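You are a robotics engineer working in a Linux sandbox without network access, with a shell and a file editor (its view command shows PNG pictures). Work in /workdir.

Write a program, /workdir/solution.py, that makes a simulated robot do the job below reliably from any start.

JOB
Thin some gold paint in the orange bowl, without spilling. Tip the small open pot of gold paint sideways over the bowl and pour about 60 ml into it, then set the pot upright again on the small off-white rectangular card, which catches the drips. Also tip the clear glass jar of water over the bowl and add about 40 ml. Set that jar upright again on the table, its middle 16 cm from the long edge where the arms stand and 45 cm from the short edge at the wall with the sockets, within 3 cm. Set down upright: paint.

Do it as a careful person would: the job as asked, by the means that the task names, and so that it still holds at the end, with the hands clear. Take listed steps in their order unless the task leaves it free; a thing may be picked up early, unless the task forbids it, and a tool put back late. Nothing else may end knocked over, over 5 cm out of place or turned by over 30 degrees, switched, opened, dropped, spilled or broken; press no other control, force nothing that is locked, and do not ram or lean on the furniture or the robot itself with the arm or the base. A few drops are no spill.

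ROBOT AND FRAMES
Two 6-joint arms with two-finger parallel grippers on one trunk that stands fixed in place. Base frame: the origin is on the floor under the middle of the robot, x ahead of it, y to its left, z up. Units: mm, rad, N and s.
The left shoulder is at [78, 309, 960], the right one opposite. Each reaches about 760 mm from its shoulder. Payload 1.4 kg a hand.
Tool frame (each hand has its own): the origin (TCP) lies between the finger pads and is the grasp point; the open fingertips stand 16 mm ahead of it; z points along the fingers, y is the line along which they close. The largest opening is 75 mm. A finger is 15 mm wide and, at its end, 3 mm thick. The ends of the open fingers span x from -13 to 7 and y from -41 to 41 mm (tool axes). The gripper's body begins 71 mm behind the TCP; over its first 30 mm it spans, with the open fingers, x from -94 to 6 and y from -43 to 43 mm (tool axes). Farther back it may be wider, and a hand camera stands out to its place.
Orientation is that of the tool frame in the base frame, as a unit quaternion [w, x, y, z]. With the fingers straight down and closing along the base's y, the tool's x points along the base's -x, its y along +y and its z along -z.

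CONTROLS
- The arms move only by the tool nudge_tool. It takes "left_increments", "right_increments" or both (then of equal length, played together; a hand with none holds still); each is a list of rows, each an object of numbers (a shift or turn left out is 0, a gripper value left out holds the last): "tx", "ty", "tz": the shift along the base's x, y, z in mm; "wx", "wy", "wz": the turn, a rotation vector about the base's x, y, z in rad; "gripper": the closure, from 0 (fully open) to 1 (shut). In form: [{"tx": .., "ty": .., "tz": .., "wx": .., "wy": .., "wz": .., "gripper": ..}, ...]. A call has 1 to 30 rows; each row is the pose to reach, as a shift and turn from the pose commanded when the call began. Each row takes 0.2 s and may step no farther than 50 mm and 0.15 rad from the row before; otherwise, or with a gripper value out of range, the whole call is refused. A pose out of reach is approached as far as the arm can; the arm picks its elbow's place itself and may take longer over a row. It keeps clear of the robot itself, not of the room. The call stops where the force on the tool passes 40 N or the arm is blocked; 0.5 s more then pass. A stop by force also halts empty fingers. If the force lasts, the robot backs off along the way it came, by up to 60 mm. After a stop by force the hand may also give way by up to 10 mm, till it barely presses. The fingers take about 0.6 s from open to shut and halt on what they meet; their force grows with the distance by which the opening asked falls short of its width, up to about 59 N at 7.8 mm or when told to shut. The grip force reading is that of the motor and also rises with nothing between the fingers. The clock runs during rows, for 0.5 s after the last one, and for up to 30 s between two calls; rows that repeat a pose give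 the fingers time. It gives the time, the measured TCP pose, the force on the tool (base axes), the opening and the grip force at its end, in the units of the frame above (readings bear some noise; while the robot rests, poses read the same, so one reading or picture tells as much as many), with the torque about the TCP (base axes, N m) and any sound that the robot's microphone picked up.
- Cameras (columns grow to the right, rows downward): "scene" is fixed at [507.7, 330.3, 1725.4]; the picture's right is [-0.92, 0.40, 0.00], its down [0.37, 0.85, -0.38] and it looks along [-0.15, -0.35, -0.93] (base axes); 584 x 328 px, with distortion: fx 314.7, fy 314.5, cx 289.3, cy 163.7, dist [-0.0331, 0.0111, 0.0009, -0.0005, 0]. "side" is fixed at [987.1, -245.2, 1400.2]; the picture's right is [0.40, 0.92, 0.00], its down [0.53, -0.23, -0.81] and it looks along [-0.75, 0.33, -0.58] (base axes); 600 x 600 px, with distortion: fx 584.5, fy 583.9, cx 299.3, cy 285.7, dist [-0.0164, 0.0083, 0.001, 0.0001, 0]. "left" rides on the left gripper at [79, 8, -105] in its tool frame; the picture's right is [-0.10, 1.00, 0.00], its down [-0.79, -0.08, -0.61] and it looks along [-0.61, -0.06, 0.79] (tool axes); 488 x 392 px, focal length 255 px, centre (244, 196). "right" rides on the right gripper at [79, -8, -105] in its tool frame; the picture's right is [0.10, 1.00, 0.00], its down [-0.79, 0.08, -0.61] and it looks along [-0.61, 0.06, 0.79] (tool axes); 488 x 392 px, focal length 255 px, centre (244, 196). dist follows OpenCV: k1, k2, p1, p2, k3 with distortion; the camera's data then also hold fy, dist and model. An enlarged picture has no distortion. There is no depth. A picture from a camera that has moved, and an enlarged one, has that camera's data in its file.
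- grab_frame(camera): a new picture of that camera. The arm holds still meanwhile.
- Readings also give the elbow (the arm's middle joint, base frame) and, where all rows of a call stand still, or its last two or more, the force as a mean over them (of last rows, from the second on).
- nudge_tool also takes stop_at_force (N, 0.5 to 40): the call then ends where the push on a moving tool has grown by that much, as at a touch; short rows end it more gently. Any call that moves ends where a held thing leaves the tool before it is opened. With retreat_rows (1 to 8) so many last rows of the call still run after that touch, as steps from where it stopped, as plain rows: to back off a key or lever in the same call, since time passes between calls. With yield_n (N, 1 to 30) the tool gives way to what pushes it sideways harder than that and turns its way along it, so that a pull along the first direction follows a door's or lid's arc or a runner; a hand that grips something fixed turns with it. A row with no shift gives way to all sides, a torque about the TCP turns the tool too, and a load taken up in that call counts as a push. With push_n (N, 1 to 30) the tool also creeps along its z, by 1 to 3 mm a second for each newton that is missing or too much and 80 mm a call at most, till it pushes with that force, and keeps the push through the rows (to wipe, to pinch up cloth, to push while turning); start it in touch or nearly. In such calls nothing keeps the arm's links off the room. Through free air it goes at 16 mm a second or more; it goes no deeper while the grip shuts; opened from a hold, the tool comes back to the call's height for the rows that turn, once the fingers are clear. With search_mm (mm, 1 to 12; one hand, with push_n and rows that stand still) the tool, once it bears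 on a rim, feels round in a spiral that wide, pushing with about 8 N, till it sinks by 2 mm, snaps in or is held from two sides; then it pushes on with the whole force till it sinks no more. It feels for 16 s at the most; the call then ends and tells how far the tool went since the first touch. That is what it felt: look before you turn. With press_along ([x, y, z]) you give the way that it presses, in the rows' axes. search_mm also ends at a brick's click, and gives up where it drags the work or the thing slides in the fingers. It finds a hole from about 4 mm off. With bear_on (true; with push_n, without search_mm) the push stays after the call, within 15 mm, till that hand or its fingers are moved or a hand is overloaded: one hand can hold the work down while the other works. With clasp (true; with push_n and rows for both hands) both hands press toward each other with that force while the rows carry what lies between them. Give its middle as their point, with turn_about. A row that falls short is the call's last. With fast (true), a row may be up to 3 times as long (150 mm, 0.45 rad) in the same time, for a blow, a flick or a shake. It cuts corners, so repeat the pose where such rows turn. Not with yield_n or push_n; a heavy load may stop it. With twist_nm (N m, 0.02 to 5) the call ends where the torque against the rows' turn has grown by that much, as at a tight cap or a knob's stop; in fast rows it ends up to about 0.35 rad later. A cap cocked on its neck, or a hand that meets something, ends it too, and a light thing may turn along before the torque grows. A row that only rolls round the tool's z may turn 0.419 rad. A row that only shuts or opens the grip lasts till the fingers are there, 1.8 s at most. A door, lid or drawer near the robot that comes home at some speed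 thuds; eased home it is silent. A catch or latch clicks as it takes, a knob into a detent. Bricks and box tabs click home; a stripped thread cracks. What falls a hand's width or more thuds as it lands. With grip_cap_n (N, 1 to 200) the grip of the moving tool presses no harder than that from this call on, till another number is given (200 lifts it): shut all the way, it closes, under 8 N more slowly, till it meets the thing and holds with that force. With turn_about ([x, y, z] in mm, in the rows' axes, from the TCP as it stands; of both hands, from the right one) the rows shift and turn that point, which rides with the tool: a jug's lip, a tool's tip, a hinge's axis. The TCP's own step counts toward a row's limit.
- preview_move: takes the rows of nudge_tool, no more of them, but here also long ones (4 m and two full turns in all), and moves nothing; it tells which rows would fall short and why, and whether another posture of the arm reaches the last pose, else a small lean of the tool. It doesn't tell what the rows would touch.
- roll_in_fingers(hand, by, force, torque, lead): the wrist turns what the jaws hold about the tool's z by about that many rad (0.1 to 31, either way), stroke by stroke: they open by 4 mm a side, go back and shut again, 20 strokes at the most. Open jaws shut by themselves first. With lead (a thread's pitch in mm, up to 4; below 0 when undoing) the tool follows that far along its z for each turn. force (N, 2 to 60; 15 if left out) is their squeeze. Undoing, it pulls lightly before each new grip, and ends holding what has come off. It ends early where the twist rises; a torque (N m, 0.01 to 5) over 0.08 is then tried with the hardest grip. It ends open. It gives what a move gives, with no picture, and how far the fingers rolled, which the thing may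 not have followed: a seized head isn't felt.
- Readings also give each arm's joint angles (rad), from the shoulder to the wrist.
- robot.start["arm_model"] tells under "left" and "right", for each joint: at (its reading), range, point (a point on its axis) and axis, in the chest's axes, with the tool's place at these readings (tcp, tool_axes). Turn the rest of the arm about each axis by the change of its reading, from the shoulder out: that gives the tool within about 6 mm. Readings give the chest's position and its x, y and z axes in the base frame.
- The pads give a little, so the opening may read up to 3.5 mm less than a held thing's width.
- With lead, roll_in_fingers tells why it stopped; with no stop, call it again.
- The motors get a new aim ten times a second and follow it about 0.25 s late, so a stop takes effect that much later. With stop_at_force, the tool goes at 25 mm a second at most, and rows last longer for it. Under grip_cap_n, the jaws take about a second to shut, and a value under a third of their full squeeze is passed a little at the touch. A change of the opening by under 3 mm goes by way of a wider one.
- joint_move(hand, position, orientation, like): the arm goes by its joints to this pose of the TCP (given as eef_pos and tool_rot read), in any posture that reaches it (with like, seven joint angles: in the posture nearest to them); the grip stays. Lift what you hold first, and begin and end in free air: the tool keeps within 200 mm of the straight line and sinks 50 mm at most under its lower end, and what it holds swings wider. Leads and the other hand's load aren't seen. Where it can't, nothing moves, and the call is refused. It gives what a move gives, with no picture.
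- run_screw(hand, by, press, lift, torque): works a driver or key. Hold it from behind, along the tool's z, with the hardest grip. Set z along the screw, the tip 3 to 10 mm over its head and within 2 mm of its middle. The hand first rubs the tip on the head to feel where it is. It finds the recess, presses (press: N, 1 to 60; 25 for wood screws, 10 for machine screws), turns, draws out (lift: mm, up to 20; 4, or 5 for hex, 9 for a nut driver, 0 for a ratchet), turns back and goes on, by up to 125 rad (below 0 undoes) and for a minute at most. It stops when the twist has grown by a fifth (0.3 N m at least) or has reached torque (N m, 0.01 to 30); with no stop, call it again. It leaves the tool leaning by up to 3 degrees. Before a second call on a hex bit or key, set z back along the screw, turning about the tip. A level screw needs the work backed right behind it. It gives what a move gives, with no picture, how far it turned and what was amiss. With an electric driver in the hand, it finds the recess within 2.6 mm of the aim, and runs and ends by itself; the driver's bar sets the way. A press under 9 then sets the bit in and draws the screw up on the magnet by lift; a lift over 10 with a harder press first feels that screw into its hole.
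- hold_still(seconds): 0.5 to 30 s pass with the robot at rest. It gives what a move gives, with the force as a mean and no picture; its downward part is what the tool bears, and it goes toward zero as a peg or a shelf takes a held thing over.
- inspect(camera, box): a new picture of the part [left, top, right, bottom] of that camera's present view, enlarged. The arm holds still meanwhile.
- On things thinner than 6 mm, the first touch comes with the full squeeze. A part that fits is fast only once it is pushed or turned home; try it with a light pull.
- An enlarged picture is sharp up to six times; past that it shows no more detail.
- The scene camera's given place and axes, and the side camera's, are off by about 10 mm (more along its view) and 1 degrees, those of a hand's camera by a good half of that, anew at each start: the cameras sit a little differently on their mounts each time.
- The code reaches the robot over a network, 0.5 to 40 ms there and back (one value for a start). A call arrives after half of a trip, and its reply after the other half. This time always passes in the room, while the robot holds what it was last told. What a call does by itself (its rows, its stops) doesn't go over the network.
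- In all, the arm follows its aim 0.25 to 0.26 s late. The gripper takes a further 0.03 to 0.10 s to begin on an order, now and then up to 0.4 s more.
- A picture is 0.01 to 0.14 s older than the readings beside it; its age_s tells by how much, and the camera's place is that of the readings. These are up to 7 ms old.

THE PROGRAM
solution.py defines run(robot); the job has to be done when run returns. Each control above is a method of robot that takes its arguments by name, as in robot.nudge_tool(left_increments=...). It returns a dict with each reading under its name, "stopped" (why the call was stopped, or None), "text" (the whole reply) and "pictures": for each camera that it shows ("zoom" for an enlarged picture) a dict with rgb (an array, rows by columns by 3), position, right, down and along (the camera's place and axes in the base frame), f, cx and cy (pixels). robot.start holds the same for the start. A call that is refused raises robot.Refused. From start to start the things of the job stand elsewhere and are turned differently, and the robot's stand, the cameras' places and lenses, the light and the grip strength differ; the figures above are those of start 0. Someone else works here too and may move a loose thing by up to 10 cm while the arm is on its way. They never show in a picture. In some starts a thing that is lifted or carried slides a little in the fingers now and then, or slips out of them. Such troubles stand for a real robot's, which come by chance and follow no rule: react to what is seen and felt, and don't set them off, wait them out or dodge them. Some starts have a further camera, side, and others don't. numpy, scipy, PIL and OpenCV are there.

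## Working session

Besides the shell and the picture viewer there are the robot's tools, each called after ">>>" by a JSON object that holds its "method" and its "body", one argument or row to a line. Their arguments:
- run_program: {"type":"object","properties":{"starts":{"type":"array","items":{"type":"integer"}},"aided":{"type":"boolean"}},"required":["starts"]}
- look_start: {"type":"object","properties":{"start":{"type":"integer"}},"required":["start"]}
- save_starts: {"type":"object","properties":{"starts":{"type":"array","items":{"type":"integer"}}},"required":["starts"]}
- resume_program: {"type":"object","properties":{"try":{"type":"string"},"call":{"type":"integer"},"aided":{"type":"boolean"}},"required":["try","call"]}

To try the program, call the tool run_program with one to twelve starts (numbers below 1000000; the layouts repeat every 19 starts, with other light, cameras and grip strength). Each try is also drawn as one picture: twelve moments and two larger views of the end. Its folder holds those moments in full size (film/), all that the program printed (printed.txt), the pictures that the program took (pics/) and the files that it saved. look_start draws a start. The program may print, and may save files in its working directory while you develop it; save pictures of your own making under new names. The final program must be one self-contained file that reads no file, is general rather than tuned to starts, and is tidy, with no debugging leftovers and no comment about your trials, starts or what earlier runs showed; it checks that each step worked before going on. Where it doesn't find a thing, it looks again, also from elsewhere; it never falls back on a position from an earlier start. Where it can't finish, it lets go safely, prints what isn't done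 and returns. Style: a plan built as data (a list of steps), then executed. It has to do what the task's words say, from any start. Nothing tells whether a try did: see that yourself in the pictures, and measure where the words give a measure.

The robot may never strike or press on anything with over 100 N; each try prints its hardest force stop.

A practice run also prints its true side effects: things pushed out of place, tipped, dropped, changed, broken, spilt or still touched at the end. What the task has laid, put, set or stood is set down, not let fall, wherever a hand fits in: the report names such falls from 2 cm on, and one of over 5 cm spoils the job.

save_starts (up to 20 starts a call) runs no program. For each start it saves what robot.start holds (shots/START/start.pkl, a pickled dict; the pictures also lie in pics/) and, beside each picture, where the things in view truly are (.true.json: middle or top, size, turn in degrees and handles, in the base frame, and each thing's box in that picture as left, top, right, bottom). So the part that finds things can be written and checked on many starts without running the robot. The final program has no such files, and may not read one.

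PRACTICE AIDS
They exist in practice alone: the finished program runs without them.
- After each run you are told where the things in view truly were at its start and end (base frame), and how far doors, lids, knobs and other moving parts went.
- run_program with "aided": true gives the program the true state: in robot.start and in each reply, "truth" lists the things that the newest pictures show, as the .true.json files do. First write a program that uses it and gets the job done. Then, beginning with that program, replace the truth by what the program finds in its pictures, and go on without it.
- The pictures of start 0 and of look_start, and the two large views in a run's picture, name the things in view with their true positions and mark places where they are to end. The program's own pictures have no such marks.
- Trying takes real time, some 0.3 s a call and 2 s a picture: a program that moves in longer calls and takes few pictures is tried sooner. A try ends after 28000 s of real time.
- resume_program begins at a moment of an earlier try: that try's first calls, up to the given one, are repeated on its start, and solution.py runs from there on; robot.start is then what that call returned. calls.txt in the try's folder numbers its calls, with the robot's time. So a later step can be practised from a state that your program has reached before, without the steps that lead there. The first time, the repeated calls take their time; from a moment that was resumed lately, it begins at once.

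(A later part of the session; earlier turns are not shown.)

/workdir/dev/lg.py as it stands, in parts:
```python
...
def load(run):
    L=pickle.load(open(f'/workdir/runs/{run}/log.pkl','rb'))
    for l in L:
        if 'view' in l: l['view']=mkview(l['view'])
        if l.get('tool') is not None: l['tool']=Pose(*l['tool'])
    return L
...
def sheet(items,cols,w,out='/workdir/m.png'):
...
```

View /workdir/m.png

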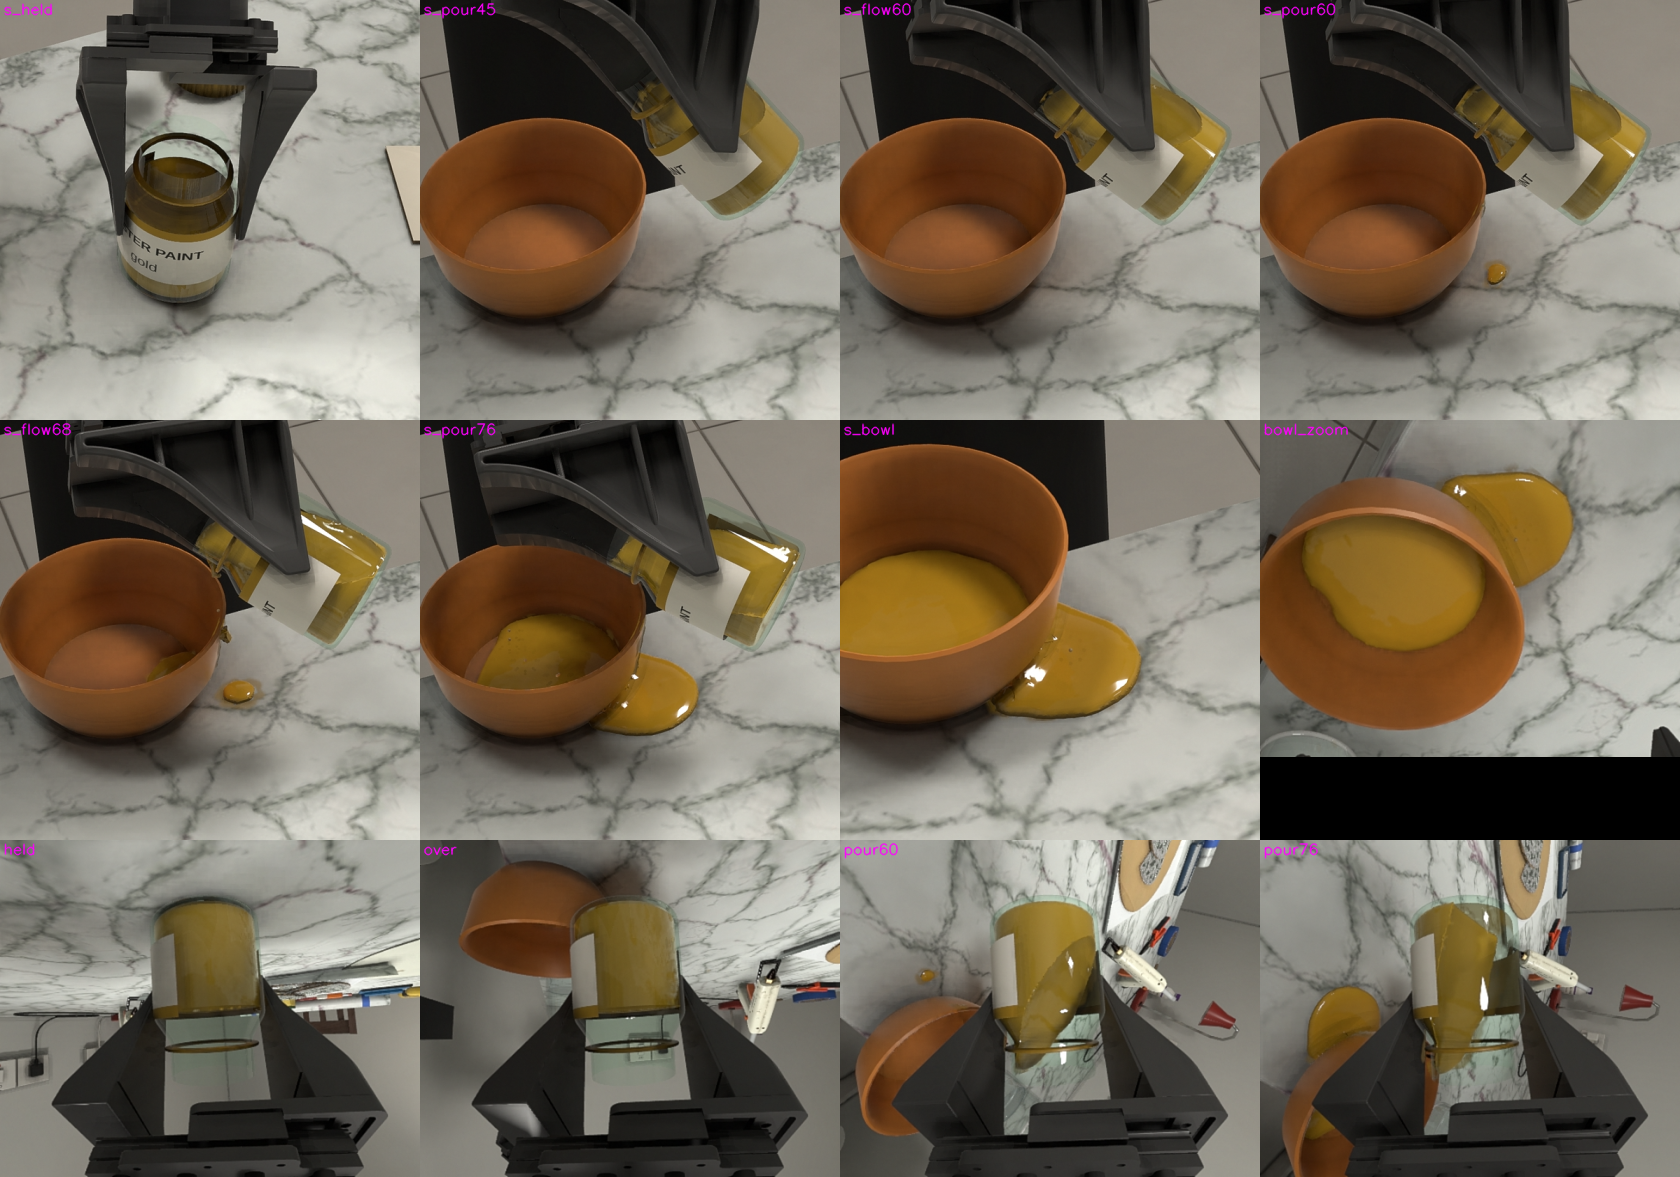

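```bash
cd /workdir/dev; python3 - <<'EOF'
from lg import *
import cam as C, glob
L={l['tag']:l for l in load('006_start0')}
it=[(t,L[t]['view'].rgb[:300,70:420]) for t in ('vessel','pre','near','held','upright','low','back','bowl_after')]
fs=sorted(glob.glob('../runs/006_start0/pics/*_right.png'))[-4:]
it+=[(f[-14:],cv2.imread(f)[:300,70:420,::-1].copy()) for f in fs]
sheet(it,4,430)
EOF
```

```text
(no output)
```

View /workdir/m.png

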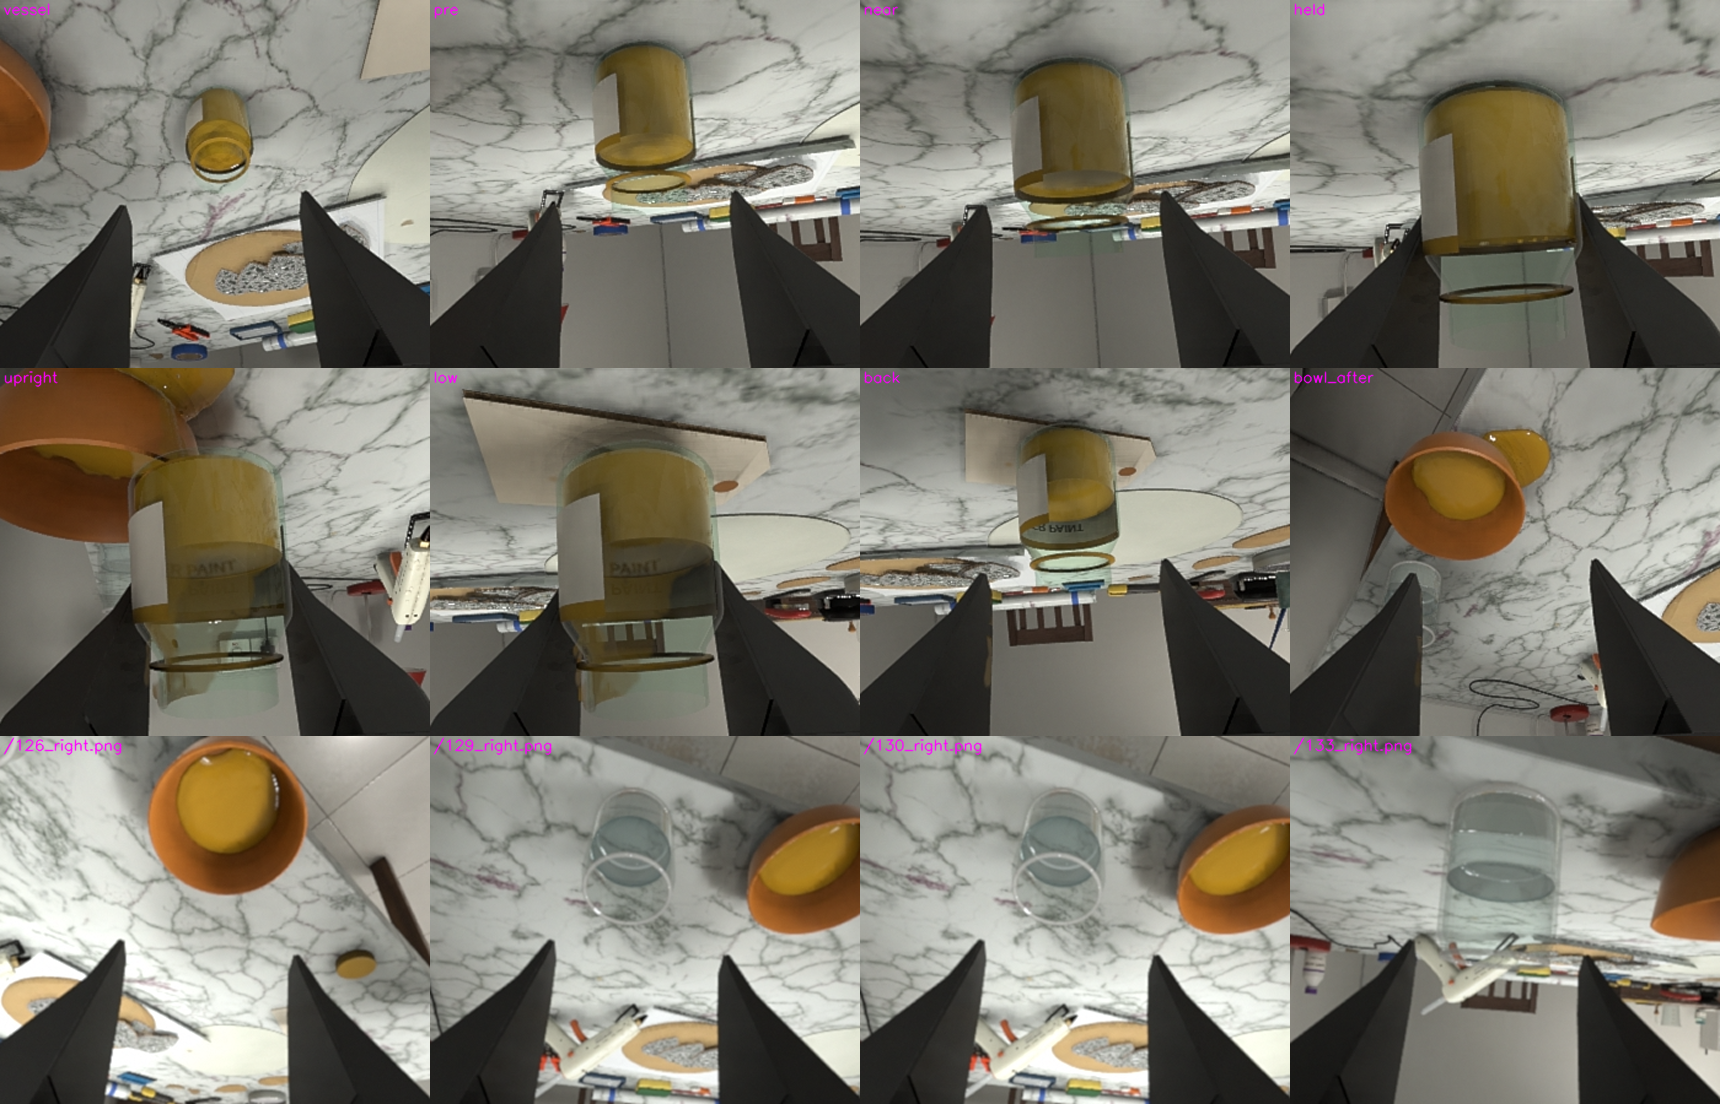

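```bash
cd /workdir; ls -la . dev runs; cat dev/p1_geometry.py
```

```text
.:
total 8800
drwxr-xr-x  7 agent agent    4096 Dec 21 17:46 .
drwxr-xr-x 22 root  root     4096 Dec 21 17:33 ..
drwxr-xr-x  2 agent agent    4096 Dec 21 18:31 dev
-rw-r--r--  1 agent agent 2572993 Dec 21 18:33 m.png
-rw-r--r--  1 agent agent 1212462 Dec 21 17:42 m_obj.png
-rw-r--r--  1 agent agent 1608250 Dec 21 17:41 m_scene0.png
-rw-r--r--  1 agent agent 1646047 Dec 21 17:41 m_scene1.png
-rw-r--r--  1 agent agent 1607776 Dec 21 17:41 m_scene2.png
-rw-r--r--  1 agent agent  292275 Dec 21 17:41 m_scene3.png
drwxr-xr-x  2 agent agent    4096 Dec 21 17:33 pics
drwxr-xr-x  8 agent agent    4096 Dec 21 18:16 runs
drwxr-xr-x 40 agent agent    4096 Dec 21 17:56 shots
-rw-r--r--  1 agent agent   28020 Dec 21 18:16 solution.py
drwxr-xr-x  3 agent agent    4096 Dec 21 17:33 start0

dev:
total 88
drwxr-xr-x 2 agent agent  4096 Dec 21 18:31 .
drwxr-xr-x 7 agent agent  4096 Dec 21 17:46 ..
-rw-r--r-- 1 agent agent  2283 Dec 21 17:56 bot.py
-rw-r--r-- 1 agent agent  1461 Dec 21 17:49 cam.py
-rw-r--r-- 1 agent agent  1655 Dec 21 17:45 kin.py
-rw-r--r-- 1 agent agent  1254 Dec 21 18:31 lg.py
-rw-r--r-- 1 agent agent     0 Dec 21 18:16 log.txt
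-rw-r--r-- 1 agent agent   718 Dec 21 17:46 mont.py
-rw-r--r-- 1 agent agent  9910 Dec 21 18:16 p1_geometry.py
-rw-r--r-- 1 agent agent  1492 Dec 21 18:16 p2_find.py
-rw-r--r-- 1 agent agent 10395 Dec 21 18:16 p3_arm.py
-rw-r--r-- 1 agent agent  4062 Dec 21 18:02 reg.py
-rw-r--r-- 1 agent agent  1759 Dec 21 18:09 t_fit.py
-rw-r--r-- 1 agent agent   751 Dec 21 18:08 t_met.py
-rw-r--r-- 1 agent agent   815 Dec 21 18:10 t_met2.py
-rw-r--r-- 1 agent agent  2029 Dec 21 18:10 t_met3.py
-rw-r--r-- 1 agent agent   779 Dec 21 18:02 t_reg.py
-rw-r--r-- 1 agent agent  6223 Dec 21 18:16 x_exp1.py

runs:
total 32
drwxr-xr-x 8 agent agent 4096 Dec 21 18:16 .
drwxr-xr-x 7 agent agent 4096 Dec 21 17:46 ..
drwxr-xr-x 3 agent agent 4096 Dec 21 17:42 002_start12
drwxr-xr-x 4 agent agent 4096 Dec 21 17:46 003_start0
drwxr-xr-x 4 agent agent 4096 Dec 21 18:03 005_start0
drwxr-xr-x 4 agent agent 4096 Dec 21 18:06 005_start13
drwxr-xr-x 4 agent agent 4096 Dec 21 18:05 005_start4
drwxr-xr-x 4 agent agent 4096 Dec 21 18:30 006_start0
"""Thin the gold paint: pour 60 ml of paint and 40 ml of water into the orange bowl.

The scene camera gives a top view of the veined table. Each picture from a hand is matched to
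that view, which calibrates the arms; all places are given in the frame of that view (mm, rad).
"""
import copy
from dataclasses import dataclass
from typing import NamedTuple

import cv2
import numpy as np
from scipy.optimize import least_squares
from scipy.spatial.transform import Rotation

TABLE_Z = 750.0
UP = np.array([0.0, 0.0, 1.0])
DEG = np.pi / 180


class Trouble(Exception):
    """A step did not work."""


# ---------------------------------------------------------------- geometry

def rotation(vector):
    return cv2.Rodrigues(np.asarray(vector, float))[0]


def rotation_vector(matrix):
    return Rotation.from_matrix(matrix).as_rotvec()


def heading(angle):
    return np.array([np.cos(angle), np.sin(angle), 0.0])


def bearing(vector):
    return np.arctan2(vector[1], vector[0])


def at_height(place, height):
    return np.array([place[0], place[1], TABLE_Z + height])


def unit_circle(count):
    angles = np.linspace(0, 2 * np.pi, count, endpoint=False)
    return np.c_[np.cos(angles), np.sin(angles), np.zeros(count)]


class Pose(NamedTuple):
    p: np.ndarray
    R: np.ndarray

    def __matmul__(self, other):
        return Pose(self.p + self.R @ other.p, self.R @ other.R)

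    def inverse(self):
        return Pose(-self.R.T @ self.p, self.R.T)

    def apply(self, points):
        return np.asarray(points) @ self.R.T + self.p

    def shifted(self, shift):
        return Pose(self.p + shift, self.R)

    def offset_to(self, other):
        """Shift and turn, in the outer axes, that take this pose to the other."""
        return np.r_[other.p - self.p, rotation_vector(other.R @ self.R.T)]

    def moved(self, offset):
        return Pose(self.p + offset[:3], rotation(offset[3:]) @ self.R)


def hand_axes(azimuth, pitch):
    """Tool axes with the fingers closing level, leaning by pitch from straight down toward azimuth."""
    return rotation(azimuth * UP) @ rotation([0, -pitch, 0]) @ np.diag([-1.0, 1.0, -1.0])


def eased(count):
    """Fractions of a move, row by row, with a soft start and end."""
    return 0.5 - 0.5 * np.cos(np.pi * np.arange(1, count + 1) / count)


# ---------------------------------------------------------------- pictures

class View:
    """A picture with its camera."""

    def __init__(self, picture):
        self.rgb = np.ascontiguousarray(picture["rgb"], np.uint8)
        u, _, vt = np.linalg.svd(np.array([picture["right"], picture["down"], picture["along"]], float).T)
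        self.pose = Pose(np.array(picture["position"], float), u @ vt)
        self.f = picture["f"]
        self.K = np.array([[self.f, 0, picture["cx"] - 0.5],
                           [0, picture.get("fy", self.f), picture["cy"] - 0.5], [0, 0, 1.0]])
        self.dist = np.array(picture.get("dist", np.zeros(5)), float)
        self.size = np.array(self.rgb.shape[1::-1])
        self.free = np.ones(self.rgb.shape[:2], bool)

    def placed(self, pose):
        view = copy.copy(self)
        view.pose = pose
        return view

    def project(self, points):
        """Pixels of the points; those behind the camera land far outside the picture."""
        local = (np.asarray(points, float) - self.pose.p) @ self.pose.R
        depth = np.maximum(local[..., 2], 1e-3)
        x, y = (local[..., 0] / depth).clip(-9, 9), (local[..., 1] / depth).clip(-9, 9)
        if self.dist.any():
            k1, k2, p1, p2, k3 = self.dist
            r2 = np.minimum(x * x + y * y, 3)
            gain = 1 + r2 * (k1 + r2 * (k2 + r2 * k3))
            x, y = (x * gain + 2 * p1 * x * y + p2 * (r2 + 2 * x * x),
                    y * gain + p1 * (r2 + 2 * y * y) + 2 * p2 * x * y)
        return np.stack([self.K[0, 0] * x + self.K[0, 2], self.K[1, 1] * y + self.K[1, 2]], -1)

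    def on_table(self, pixels):
        flat = cv2.undistortPoints(np.asarray(pixels, float).reshape(-1, 1, 2), self.K, self.dist).reshape(-1, 2)
        rays = np.c_[flat, np.ones(len(flat))] @ self.pose.R.T
        return self.pose.p + rays * (TABLE_Z - self.pose.p[2]) / np.minimum(rays[:, 2:], -1e-3)

    def sees(self, pixels):
        inside = ((pixels > 2) & (pixels < self.size - 3)).all(-1)
        index = np.where(inside[..., None], pixels, 0).round().astype(int)
        return inside & self.free[index[..., 1], index[..., 0]]


def sample(image, pixels):
    """Bilinear values of the image at an array of pixels of any shape."""
    flat = np.asarray(pixels, np.float32).reshape(-1, 2)
    padded = np.zeros((-(-len(flat) // 1024) * 1024, 2), np.float32)
    padded[:len(flat)] = flat
    values = cv2.remap(image, padded.reshape(-1, 1024, 2), None, cv2.INTER_LINEAR, borderMode=cv2.BORDER_REPLICATE)
    return values.reshape(len(padded), -1)[:len(flat)].reshape(pixels.shape[:-1] + image.shape[2:])


def blur(image, sigma):
    return cv2.GaussianBlur(np.asarray(image, np.float32), (0, 0), sigma)


def plane_grid(corner, shape, height=0.0, step=1.0):
    x, y = np.meshgrid(corner[0] + step * np.arange(shape[0]), corner[1] + step * np.arange(shape[1]), indexing="ij")
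    return np.stack([x, y, np.full_like(x, TABLE_Z + height)], -1)


def veins(rgb, valid):
    """The fine pattern of a surface, without its shading."""
    weight = valid.astype(np.float32)
    grey = np.log(rgb.astype(np.float32).mean(-1) + 12) * weight

    def mean(image, sigma):
        return blur(image, sigma) / np.maximum(blur(weight, sigma), 1e-3)

    detail = (mean(grey, 1.2) - mean(grey, 7)) * weight
    return np.clip(detail / (np.sqrt(mean(detail ** 2, 14)) + 0.02), -2.5, 2.5)


class TableMap:
    """A top view of the table at 1 mm a pixel, against which pictures are placed."""

    CORNER, SHAPE = np.array([200.0, -900.0]), (680, 1560)
    PATCH = 16

    def __init__(self, views):
        grid = plane_grid(self.CORNER, self.SHAPE)
        total, weights = np.zeros(self.SHAPE, np.float32), np.zeros(self.SHAPE, np.float32)
        for view in views:
            pixels = view.project(grid)
            valid = view.sees(pixels)
            weight = valid * np.minimum(pixels, view.size - pixels).min(-1).clip(0, 25)
            total += weight * veins(sample(view.rgb, pixels), valid)
            weights += weight
        self.known = weights > 0
        self.pattern = total / np.maximum(weights, 1e-3)

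    def _usable(self, view, grid):
        pixels = view.project(grid)
        grain = ((grid - view.pose.p) ** 2).sum(-1) / max(view.pose.p[2] - TABLE_Z, 1) / view.f
        return pixels, view.sees(pixels) & (grain < 3.5)

    def _matches(self, view, reach):
        """Pairs of a place on the table and the pixel that shows it."""
        half, places, spots = self.PATCH, [], []
        known = self.known[::8, ::8]
        rows, columns = np.nonzero(self._usable(view, plane_grid(self.CORNER, known.shape, step=8))[1] & known)
        if len(rows) < 40:
            return np.zeros((0, 3)), np.zeros((0, 2))
        first = 8 * np.array([rows.min(), columns.min()])
        shape = 8 * np.array([rows.max(), columns.max()]) - first + 1
        pixels, valid = self._usable(view, plane_grid(self.CORNER + first, shape))
        rgb = sample(view.rgb, pixels)
        valid &= rgb.min(-1) > 0.45 * np.percentile(rgb.min(-1)[valid], 75)
        pattern = veins(rgb, valid)
        stride = int(np.clip(np.sqrt(valid.sum() / 300), 8, 24))
        for i in range(half, shape[0] - half, stride):
            for j in range(half, shape[1] - half, stride):
                patch = np.s_[i - half:i + half + 1, j - half:j + half + 1]
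                if valid[patch].mean() < 0.85 or pattern[patch].std() < 0.3:
                    continue
                low = np.maximum(first + (i, j) - half - reach, 0)
                high = first + (i, j) + half + reach + 1
                fit = cv2.matchTemplate(self.pattern[low[0]:high[0], low[1]:high[1]], pattern[patch],
                                        cv2.TM_CCOEFF_NORMED)
                _, best, _, (b, a) = cv2.minMaxLoc(fit)
                if best > 0.55 and 0 < a < fit.shape[0] - 1 and 0 < b < fit.shape[1] - 1:
                    peak = (a + vertex(fit[a - 1:a + 2, b]), b + vertex(fit[a, b - 1:b + 2]))
                    places.append(at_height(self.CORNER + low + peak + half, 0))
                    spots.append(pixels[i, j])
        return np.reshape(places, (-1, 3)), np.reshape(spots, (-1, 2))

    def locate(self, view, rough):
        """The pose from which the picture was taken and its covariance, or None."""
        offset = np.zeros(6)
        for reach, tolerance in ((70, 3.5), (14, 1.8), (5, 1.0))[0 if rough else 1:]:
            current = view.placed(view.pose.moved(offset))
            places, spots = self._matches(current, reach)
            if len(places) < 12:
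                return None
            _, agree = cv2.findHomography(current.on_table(spots)[:, :2], places[:, :2], cv2.RANSAC, tolerance,
                                          maxIters=5000)
            if agree is None or agree.sum() < 12:
                return None
            places, spots = places[agree.ravel() > 0], spots[agree.ravel() > 0]

            def misfit(x):
                seen = view.placed(view.pose.moved(x)).on_table(spots)
                return np.r_[(seen - places)[:, :2].ravel(), x[:3] / 30, x[3:] / 0.15]

            fit = least_squares(misfit, offset, loss="soft_l1", x_scale=[1] * 3 + [0.005] * 3)
            offset = fit.x
        if np.std(fit.fun[:-6]) > 0.7:
            return None
        return view.pose.moved(offset), np.linalg.inv(fit.jac.T @ fit.jac)


def vertex(three):
    """Where the parabola through three values peaks, from the middle one."""
    bend = three[0] - 2 * three[1] + three[2]
    return 0.5 * (three[0] - three[2]) / bend if bend < -1e-9 else 0.0
```

```bash
cd /workdir; cat dev/p2_find.py dev/p3_arm.py
```

```text
# ---------------------------------------------------------------- finding things

class Ring(NamedTuple):
    """A circle on a thing: an edge, or a thin band of the given half width."""
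    height: float
    radius: float
    band: float = 0.0


def ring_evidence(view, image, centres, axes, ring, count=48):
    """How well the picture shows the ring on a thing at each of the centres: 0 to 1, point by point."""
    around = unit_circle(count) @ axes.T
    points = centres[:, None] + ring.height * axes[:, 2] + ring.radius * around
    pixels = view.project(points)
    along = np.roll(pixels, -1, 1) - np.roll(pixels, 1, 1)
    along /= np.linalg.norm(along, axis=-1, keepdims=True) + 1e-6
    across = along[..., ::-1] * [1, -1]
    scale = view.f / np.linalg.norm(points - view.pose.p, axis=-1, keepdims=True)
    step = np.maximum(1.0, scale * (1.6 * ring.band if ring.band else 0.6))
    outer, inner = sample(image, pixels + step * across), sample(image, pixels - step * across)
    if ring.band:
        middle = sample(image, pixels)
        contrast = np.sqrt(np.maximum(0, ((middle - outer) * (middle - inner)).sum(-1)))
        contrast -= 0.25 * np.linalg.norm(outer - inner, axis=-1)
    else:
        contrast = np.linalg.norm(outer - inner, axis=-1)
    contrast -= 0.7 * np.linalg.norm(sample(image, pixels + step * along) - sample(image, pixels - step * along), axis=-1)
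    contrast = np.maximum(contrast, 0)
    return contrast / (contrast + 0.08), view.sees(pixels)


# ---------------------------------------------------------------- the arms

class Chain:
    """The kinematics of one arm, in the base frame."""

    JOINTS = [0, 1, 3, 4, 5, 6]

    def __init__(self, start, side):
        model = start["arm_model"][side]
        chest = Pose(np.array(start["chest position"]), np.array(start["chest axes"]).T)
        self.home = np.array(model["at"])[self.JOINTS]
        self.low, self.high = np.array(model["range"])[self.JOINTS].T
        self.points = chest.apply(np.array(model["point"])[self.JOINTS])
        axes = np.array(model["axis"])[self.JOINTS] @ chest.R.T
        self.axes = axes / np.linalg.norm(axes, axis=1)[:, None]
        self.tool = chest @ Pose(np.array(model["tcp"]), Rotation.from_matrix(np.array(model["tool_axes"]).T).as_matrix())

    def _walk(self, joints):
        link, points, axes = Pose(np.zeros(3), np.eye(3)), [], []
        for point, axis, angle in zip(self.points, self.axes, joints - self.home):
            points.append(link.apply(point))
            axes.append(link.R @ axis)
            turn = rotation(axis * angle)
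            link = link @ Pose(point - turn @ point, turn)
        return link @ self.tool, np.array(points), np.array(axes)

    def forward(self, joints):
        return self._walk(joints)[0]

    def inverse(self, pose, joints):
        """The joint angles for the pose that are nearest to the given ones, or None."""
        weights = np.array([1, 1, 1, 200, 200, 200.0])
        for _ in range(30):
            now, points, axes = self._walk(joints)
            error = now.offset_to(pose) * weights
            if np.linalg.norm(error) < 0.1:
                return joints
            jacobian = np.c_[np.cross(axes, now.p - points), axes].T * weights[:, None]
            step = np.linalg.solve(jacobian.T @ jacobian + 25 * np.eye(6), jacobian.T @ error)
            joints = np.clip(joints + step * min(1, 0.5 / np.abs(step).max()), self.low, self.high)
        return None

    def margin(self, joints):
        return np.minimum(joints - self.low, self.high - joints).min()


class Calibration:
    """A Kalman filter for the map's place and scale, the joints' offsets and the cameras' mounts."""

    PIVOT = np.array([450.0, 0.0, TABLE_Z])
    JOINTS = {"left": slice(7, 13), "right": slice(19, 25)}
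    MOUNT = {"left": slice(13, 19), "right": slice(25, 31)}

    def __init__(self):
        arm = [0.025, 0.012, 0.015, 0.045, 0.04, 0.04] + [4.0] * 3 + [0.007] * 3
        self.spread = np.array([20, 20, 1.5, 0.004, 0.006, 0.02, 0.012] + 2 * arm)
        self.state = np.zeros(len(self.spread))
        self.covariance = np.diag(self.spread ** 2)

    def to_map(self, pose, state):
        turn = rotation(state[3:6])
        return Pose(self.PIVOT + state[:3] + (1 + state[6]) * turn @ (pose.p - self.PIVOT), turn @ pose.R)

    def to_base(self, pose):
        turn = rotation(self.state[3:6]).T
        return Pose(self.PIVOT + turn @ (pose.p - self.PIVOT - self.state[:3]) / (1 + self.state[6]), turn @ pose.R)

    def loosen(self, side, angle):
        index = np.arange(len(self.state))[self.JOINTS[side]]
        self.covariance[index, index] += angle ** 2

    def absorb(self, misfit, noise):
        """Take in a measurement, given by its misfit for a state; refuse one that is far off."""
        base = misfit(self.state)
        slope = np.array([(misfit(self.state + step) - base) / step.sum() for step in np.diag(self.spread / 100)]).T
        spread = slope @ self.covariance @ slope.T + noise
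        if base @ np.linalg.solve(spread, base) > 80:
            return False
        gain = self.covariance @ slope.T @ np.linalg.inv(spread)
        self.state = self.state - gain @ base
        self.covariance = self.covariance - gain @ spread @ gain.T
        return True


class Arm:
    """One arm with its camera, moved by poses in the map's frame."""

    FINGERTIPS = np.array([[5.5, -39.1, 16.0], [5.5, 39.1, 16.0]])
    ROW_TIME = 0.2

    def __init__(self, robot, side, calibration):
        self.robot, self.side, self.calibration = robot, side, calibration
        self.chain = Chain(robot.start, side)
        self.foot = at_height(self.chain.points[0], 0)
        self.reply = robot.start
        self.aim = self._read_pose()
        self.trim = np.zeros(6)
        first = View(robot.start["pictures"][side])
        self.lens = self.aim.inverse() @ first.pose
        self.backdrop = first.rgb.max(-1)
        self.placed_views = 0

    def read(self, name):
        return self.reply[f"{self.side}_{name}"]

    def _read_pose(self):
        w, x, y, z = self.read("tool_rot")
        return Pose(np.array(self.read("eef_pos")), Rotation.from_quat([x, y, z, w]).as_matrix())

    @property
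    def joints(self):
        return np.array(self.read("joint angles"))[Chain.JOINTS]

    @property
    def joint_offsets(self):
        return self.calibration.state[Calibration.JOINTS[self.side]]

    def _true(self, pose, state):
        bent = self.chain.forward(self.joints + state[Calibration.JOINTS[self.side]])
        return self.calibration.to_map(bent @ self.chain.forward(self.joints).inverse() @ pose, state)

    def _mount_error(self, state):
        error = state[Calibration.MOUNT[self.side]]
        return Pose(error[:3], rotation(error[3:]))

    @property
    def pose(self):
        return self._true(self._read_pose(), self.calibration.state)

    @property
    def mount(self):
        return self.lens @ self._mount_error(self.calibration.state)

    def solve(self, poses, joints=None):
        """The joint readings that go with a run of poses, or None if one is out of reach."""
        joints = (self.joints if joints is None else joints) + self.joint_offsets
        path = []
        for pose in poses:
            joints = self.chain.inverse(self.calibration.to_base(pose), joints)
            if joints is None:
                return None
            path.append(joints - self.joint_offsets)
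        return path

    def _rows(self, aims, grip=None):
        names = ("tx", "ty", "tz", "wx", "wy", "wz")
        extra = {} if grip is None else {"gripper": grip}
        return {f"{self.side}_increments": [dict(zip(names, map(float, self.aim.offset_to(aim))), **extra)
                                            for aim in aims]}

    def follow_joints(self, path, **options):
        """Run through joint readings, one a row. Tells whether the arm got to the end."""
        aims = [self.chain.forward(joints + self.trim) for joints in path]
        for first in range(0, len(aims), 30):
            part = aims[first:first + 30]
            self.reply = self.robot.nudge_tool(**self._rows(part), **options)
            self.aim = part[-1]
            if self.reply["stopped"] or "out of reach" in self.reply["text"]:
                self.aim = self.chain.forward(self.joints + self.trim)
                return False
        return True

    def grip(self, closure, **options):
        self.reply = self.robot.nudge_tool(**self._rows([self.aim] * 3, closure), **options)

    def wait(self, seconds):
        self.reply = self.robot.hold_still(seconds=seconds)

    def between(self, start, goal, speed, spin):
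        """Rows from one pose to another, swinging about the arm's foot."""
        swing = bearing(goal.p - self.foot) - bearing(start.p - self.foot)

        def swung(pose, angle):
            turn = rotation(angle * UP)
            return Pose(self.foot + turn @ (pose.p - self.foot), turn @ pose.R)

        offset, whole = start.offset_to(swung(goal, -swing)), start.offset_to(goal)
        seconds = max(np.linalg.norm(whole[:3]) / speed, np.linalg.norm(whole[3:]) / spin, 0.4)
        return [swung(start.moved(offset * part), swing * part) for part in eased(int(np.ceil(seconds / self.ROW_TIME)))]

    def go(self, goal, speed=120.0, spin=0.35, **options):
        path = self.solve(self.between(self.pose, goal, speed, spin))
        if path is None:
            raise Trouble(f"the {self.side} arm cannot reach a pose")
        return self.follow_joints(path + path[-1:], **options)

    def look(self, table):
        """A picture from the hand, placed on the map; it also refines the calibration."""
        raw = View(self.robot.grab_frame(camera=self.side)["pictures"][self.side])
        self.backdrop = np.maximum(self.backdrop, raw.rgb.max(-1)) if self.read("finger_gap") > 74 else self.backdrop

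        def expected(state):
            return self._true(raw.pose @ self._mount_error(state), state)

        self.calibration.loosen(self.side, 0.1 * DEG)
        for rough in (False, True)[self.placed_views < 2:]:
            found = table.locate(raw.placed(expected(self.calibration.state)), rough)
            if found is not None:
                pose, covariance = found
                noise = 2 * covariance + np.diag([0.6] * 3 + [0.15 * DEG] * 3) ** 2
                if self.calibration.absorb(lambda state: expected(state).offset_to(pose), noise):
                    self.placed_views += 1
                    break
        return raw.placed(expected(self.calibration.state))

    def find_fingertips(self):
        """Fix the camera's mount from where the open fingertips show."""
        view = View(self.robot.start["pictures"][self.side])

        def expected(state):
            return view.placed(self.lens @ self._mount_error(state)).project(self.FINGERTIPS)

        tips = [fingertip(self.backdrop, guess) for guess in expected(self.calibration.state)]
        if any(tip is None for tip in tips):
            return False
        return self.calibration.absorb(lambda state: (expected(state) - tips).ravel(), np.diag([0.7, 1.2] * 2) ** 2)


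def fingertip(brightness, guess):
    """The topmost pixel of the dark finger near the guess, or None."""
    u, v = guess.round().astype(int)
    window = brightness[v - 26:v + 38, u - 30:u + 30].astype(np.float32)
    dark, light = np.percentile(window[-8:], 15), np.median(window[:15])
    _, labels = cv2.connectedComponents((window < (dark + light) / 2).astype(np.uint8), connectivity=4)
    if light < 2 * dark or not labels[-1].any():
        return None
    rows, columns = np.nonzero(labels == np.bincount(labels[-1][labels[-1] > 0]).argmax())
    top = rows < rows.min() + 5
    if rows.min() == 0 or top.sum() > 40:
        return None
    return np.array([columns[top].mean() + u - 30, rows.min() + v - 26.5])
```

```bash
cd /workdir; cat dev/x_exp1.py dev/lg.py dev/mont.py
```

```text
import pickle, time
np.set_printoptions(precision=2,suppress=True,linewidth=170)
LOG=[]; OUT=open('log.txt','w')
def say(*a): print(*a,file=OUT,flush=True)
def fit_ring(view,guess,rings,reach):
    best=np.array(guess,float)
    for step,n,b in ((1.5,int(reach/1.5),1.0),(0.3,6,0.4)):
        img=blur(np.log(view.rgb+12.),max(0.6,b*view.f/np.linalg.norm(view.pose.p-best)))
        C=plane_grid(best[:2]-step*n,(2*n+1,2*n+1),step=step).reshape(-1,3); s=0
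        for r in rings:
            e,ok=ring_evidence(view,img,C,np.eye(3),r); s=s+(e*ok).mean(1)
        best=C[s.argmax()]
    return best,s.max()/len(rings)
def run(robot):
    T={t['name']:t for t in robot.start['truth']}
    cal=Calibration(); A={s:Arm(robot,s,cal) for s in ('left','right')}
    def go(a,goal,**k):
        ok=a.go(goal,**k); q=a.solve([goal])[0]; e=goal.offset_to(a.pose)
        say('go',a.side,ok,goal.p,'err',e[:3],e[3:]/DEG,'dq',(a.joints-q)/DEG,'F',a.read('force'),a.read('finger_gap'),a.reply['time_s'])
        if not ok: say(a.reply['text'])
        return q
    def settle(a,goal,n=2):
        q=a.solve([goal])[0]
        for i in range(n):
            a.trim=a.trim+(q-a.joints); a.follow_joints([q,q]); e=goal.offset_to(a.pose)
            say('  settle',e[:3],e[3:]/DEG,'dq',(a.joints-q)/DEG,'trim',a.trim/DEG,'F',a.read('force'))
    def keep(tag,view,a=None,**k):
        LOG.append(dict(tag=tag,view=dict(vars(view),pose=tuple(view.pose),free=None),tool=None if a is None else tuple(a.pose),**k))
    def park(a):
        sg=1 if a.side=='left' else -1; az=sg*35*DEG
        go(a,Pose(a.foot+265*heading(az)+270*UP,hand_axes(az,15*DEG)))
    for a in A.values(): park(a)
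    tiles=[View(robot.inspect(camera='scene',box=[i*189,j*106,i*189+206,j*106+116])['pictures']['zoom']) for i in range(3) for j in range(3)]
    for t in tiles: keep('tile',t)
    table=TableMap(tiles)
    def look(a,tag):
        t=time.time(); v=a.look(table); keep(tag,v,a); say('look',tag,a.placed_views,'%.1f'%(time.time()-t),cal.state[:3],a.joint_offsets/DEG,cal.state[Calibration.MOUNT[a.side]][:3]); return v
    def zoom(cam,X,half,tag,a=None,full=None):
        v=View(robot.start['pictures'][cam]) if full is None else full
        u=v.project(X); h=half*v.f/np.linalg.norm(v.pose.p-X); h=np.minimum(h*v.size/v.size[1],v.size/2); u=np.clip(u,h,v.size-h)
        r=robot.inspect(camera=cam,box=[int(b) for b in np.r_[u-h,u+h]]); z=View(r['pictures']['zoom'])
        if full is not None: z=z.placed(full.pose)
        keep(tag,z,a,truth=r['truth']); say('   ',tag,[(t['centre'],t['tilt'],{k:v for k,v in t.items() if k not in ('name','centre','size','yaw','tilt','foot_top_z','box')}) for t in r['truth'] if t['name'] in ('poster paint jar','rinsing jar')])
    def true(n): return at_height(cal.to_map(Pose(np.array(T[n]['centre']),np.eye(3)),cal.state).p,0)
    def lookpose(a,X):
        az=bearing(X-a.foot); return Pose(X-70*heading(az)+195*UP,hand_axes(az,18*DEG))
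    for side,name,rings,lip,h,thetas in (('left','poster paint jar',[Ring(70,23.5,1.2)],(21,86),44,(45,52,56,60,64,68,72,76)),('right','rinsing jar',[Ring(88,31.3,1.8),Ring(41.6,32.5)],(31,90),44,(45,52,55,58,61,64,66))):
        a=A[side]; sg=1 if side=='left' else -1
        look(a,'park')
        go(a,lookpose(a,true('bead bowl'))); v=look(a,'bowl'); bowl,s=fit_ring(v,true('bead bowl'),[Ring(51,58.3)],25); say('bowl',bowl,s,true('bead bowl'))
        go(a,lookpose(a,true(name))); v=look(a,'vessel'); say('tips',a.find_fingertips()); v=look(a,'vessel')
        X,s=fit_ring(v,true(name),rings,25); say(name,X,s,true(name))
        az=bearing(X-a.foot); G=Pose(X+h*UP,hand_axes(az,48*DEG))
        pre=G.shifted(-80*G.R[:,2]); go(a,pre.shifted(50*UP)); go(a,pre); v=look(a,'pre'); say(fit_ring(v,X,rings,10))
        pre=G.shifted(-45*G.R[:,2]); go(a,pre,speed=50); settle(a,pre); v=look(a,'near'); say(fit_ring(v,X,rings,10))
        go(a,G,speed=40); settle(a,G,1); v=look(a,'at'); say(fit_ring(v,X,rings,10))
        a.grip(1.0); say('grip',a.read('finger_gap'),a.read('grasp_force'),a.read('force')); v=look(a,'held')
        zoom('side',X+50*UP,110,'s_held',a)
        held=a.pose.inverse()@Pose(at_height(a.pose.p,0),np.eye(3)); a.trim=a.trim*0
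        go(a,G.shifted(20*UP),speed=40); look(a,'lift'); go(a,G.shifted(80*UP),speed=60); cal.loosen(side,0.4*DEG); look(a,'lift')
        az2=bearing(bowl-a.foot)-sg*20*DEG; d=heading(az2-sg*65*DEG); axis=np.cross(UP,d)
        def pour(th):
            R=rotation(axis*th*DEG); V=R@rotation((az2-az)*UP); off=R@(lip[0]*d+lip[1]*UP)
            p=bowl-12*d-off; low=(R@(36*d))[2]; p[2]=TABLE_Z+51+18-min(low,(R@(42*d+36*UP))[2])
            return Pose(p,V)@held.inverse()
        go(a,pour(0),speed=80); look(a,'over')
        prev=0
        for th in thetas:
            n=max(2,int((th-prev)/2.5)); a.follow_joints(a.solve([pour(prev+(th-prev)*f) for f in eased(n)])); prev=th
            zoom('side',bowl+60*UP,110,f's_flow{th}',a)
            a.wait(3); v=look(a,f'pour{th}'); V=a.pose@held; e=pour(th).offset_to(a.pose)
            say('tilt',th,np.arccos(V.R[2,2])/DEG,e[:3],e[3:]/DEG,a.read('force'),a.reply['time_s'])
            zoom('side',bowl+60*UP,110,f's_pour{th}',a)
        a.follow_joints(a.solve([pour(prev*(1-f)) for f in eased(20)])); look(a,'upright')
        goal=true('cardboard gift tag')+3*UP if side=='left' else at_height(cal.to_map(Pose(np.array(T['craft table front']['top'])+[35,-300,0],np.eye(3)),cal.state).p,0)
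        P=Pose(goal+h*UP,hand_axes(bearing(goal-a.foot),48*DEG))
        go(a,P.shifted(80*UP),speed=80); look(a,'above'); go(a,P.shifted(15*UP),speed=50); settle(a,P.shifted(15*UP),1); look(a,'low')
        for dz in (9,6,3,0,-3,-6,-9):
            q=a.solve([P.shifted(dz*UP)])[0]; a.follow_joints([q,q,q]); say('down',dz,a.pose.p-P.p,a.read('force'))
        a.grip(0.0); say('open',a.pose.p-P.p,a.read('force')); look(a,'open'); a.trim*=0
        go(a,P.shifted(-80*P.R[:,2]),speed=50); look(a,'back'); go(a,P.shifted(-80*P.R[:,2]+90*UP))
        go(a,lookpose(a,bowl)); v=look(a,'bowl_after'); zoom(side,bowl+30*UP,80,'bowl_zoom',a,v); park(a); zoom('side',bowl+30*UP,80,'s_bowl'); zoom('scene',bowl+30*UP,90,'c_bowl')
        pickle.dump(LOG,open('log.pkl','wb'))
import pickle, numpy as np, cv2
from p1_geometry import *
def mkview(d):
    v=View.__new__(View); v.__dict__.update(d); v.pose=Pose(*d['pose'])
    if v.free is None: v.free=np.ones(v.rgb.shape[:2],bool)
    return v
def load(run):
    L=pickle.load(open(f'/workdir/runs/{run}/log.pkl','rb'))
    for l in L:
        if 'view' in l: l['view']=mkview(l['view'])
        if l.get('tool') is not None: l['tool']=Pose(*l['tool'])
    return L
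def dots(im,uv,col=(255,0,0),r=12):
    for u,v in np.asarray(uv).reshape(-1,2):
        if abs(u)<5000 and abs(v)<5000: cv2.circle(im,(int(round(u*16)),int(round(v*16))),r,col,-1,cv2.LINE_AA,4)
def sheet(items,cols,w,out='/workdir/m.png'):
    ims=[]
    for t,im in items:
        im=cv2.resize(im,(w,int(im.shape[0]*w/im.shape[1])),interpolation=cv2.INTER_AREA if w<im.shape[1] else cv2.INTER_CUBIC)
        if im.ndim==2: im=np.repeat(im[...,None],3,-1)
        cv2.putText(im,str(t),(3,14),0,0.5,(255,0,255),1,cv2.LINE_AA); ims.append(im)
    rows=[]
    for i in range(0,len(ims),cols):
        r=ims[i:i+cols]; H=max(a.shape[0] for a in r); R=np.zeros((H,w*cols,3),np.uint8)
        for j,a in enumerate(r): R[:a.shape[0],j*w:(j+1)*w]=a
        rows.append(R)
    cv2.imwrite(out,np.vstack(rows)[...,::-1])
import sys
from PIL import Image, ImageDraw
def mont(files,out,cols=3,w=400):
    ims=[Image.open(f).convert('RGB') for f in files]
    ims=[im.resize((w,int(im.height*w/im.width)),Image.LANCZOS) for im in ims]
    rows=[ims[i:i+cols] for i in range(0,len(ims),cols)]
    H=sum(max(i.height for i in r) for r in rows)
    W=Image.new('RGB',(w*cols,H)); y=0; k=0; d=ImageDraw.Draw(W)
    for r in rows:
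        for j,im in enumerate(r):
            W.paste(im,(j*w,y)); d.text((j*w+3,y+2),'/'.join(files[k].split('/')[-3:]).replace('/pics',''),fill=(255,0,255)); k+=1
        y+=max(i.height for i in r)
    W.save(out)
if __name__=='__main__':
    mont(sys.argv[3:],'/workdir/m.png',int(sys.argv[1]),int(sys.argv[2]))
```

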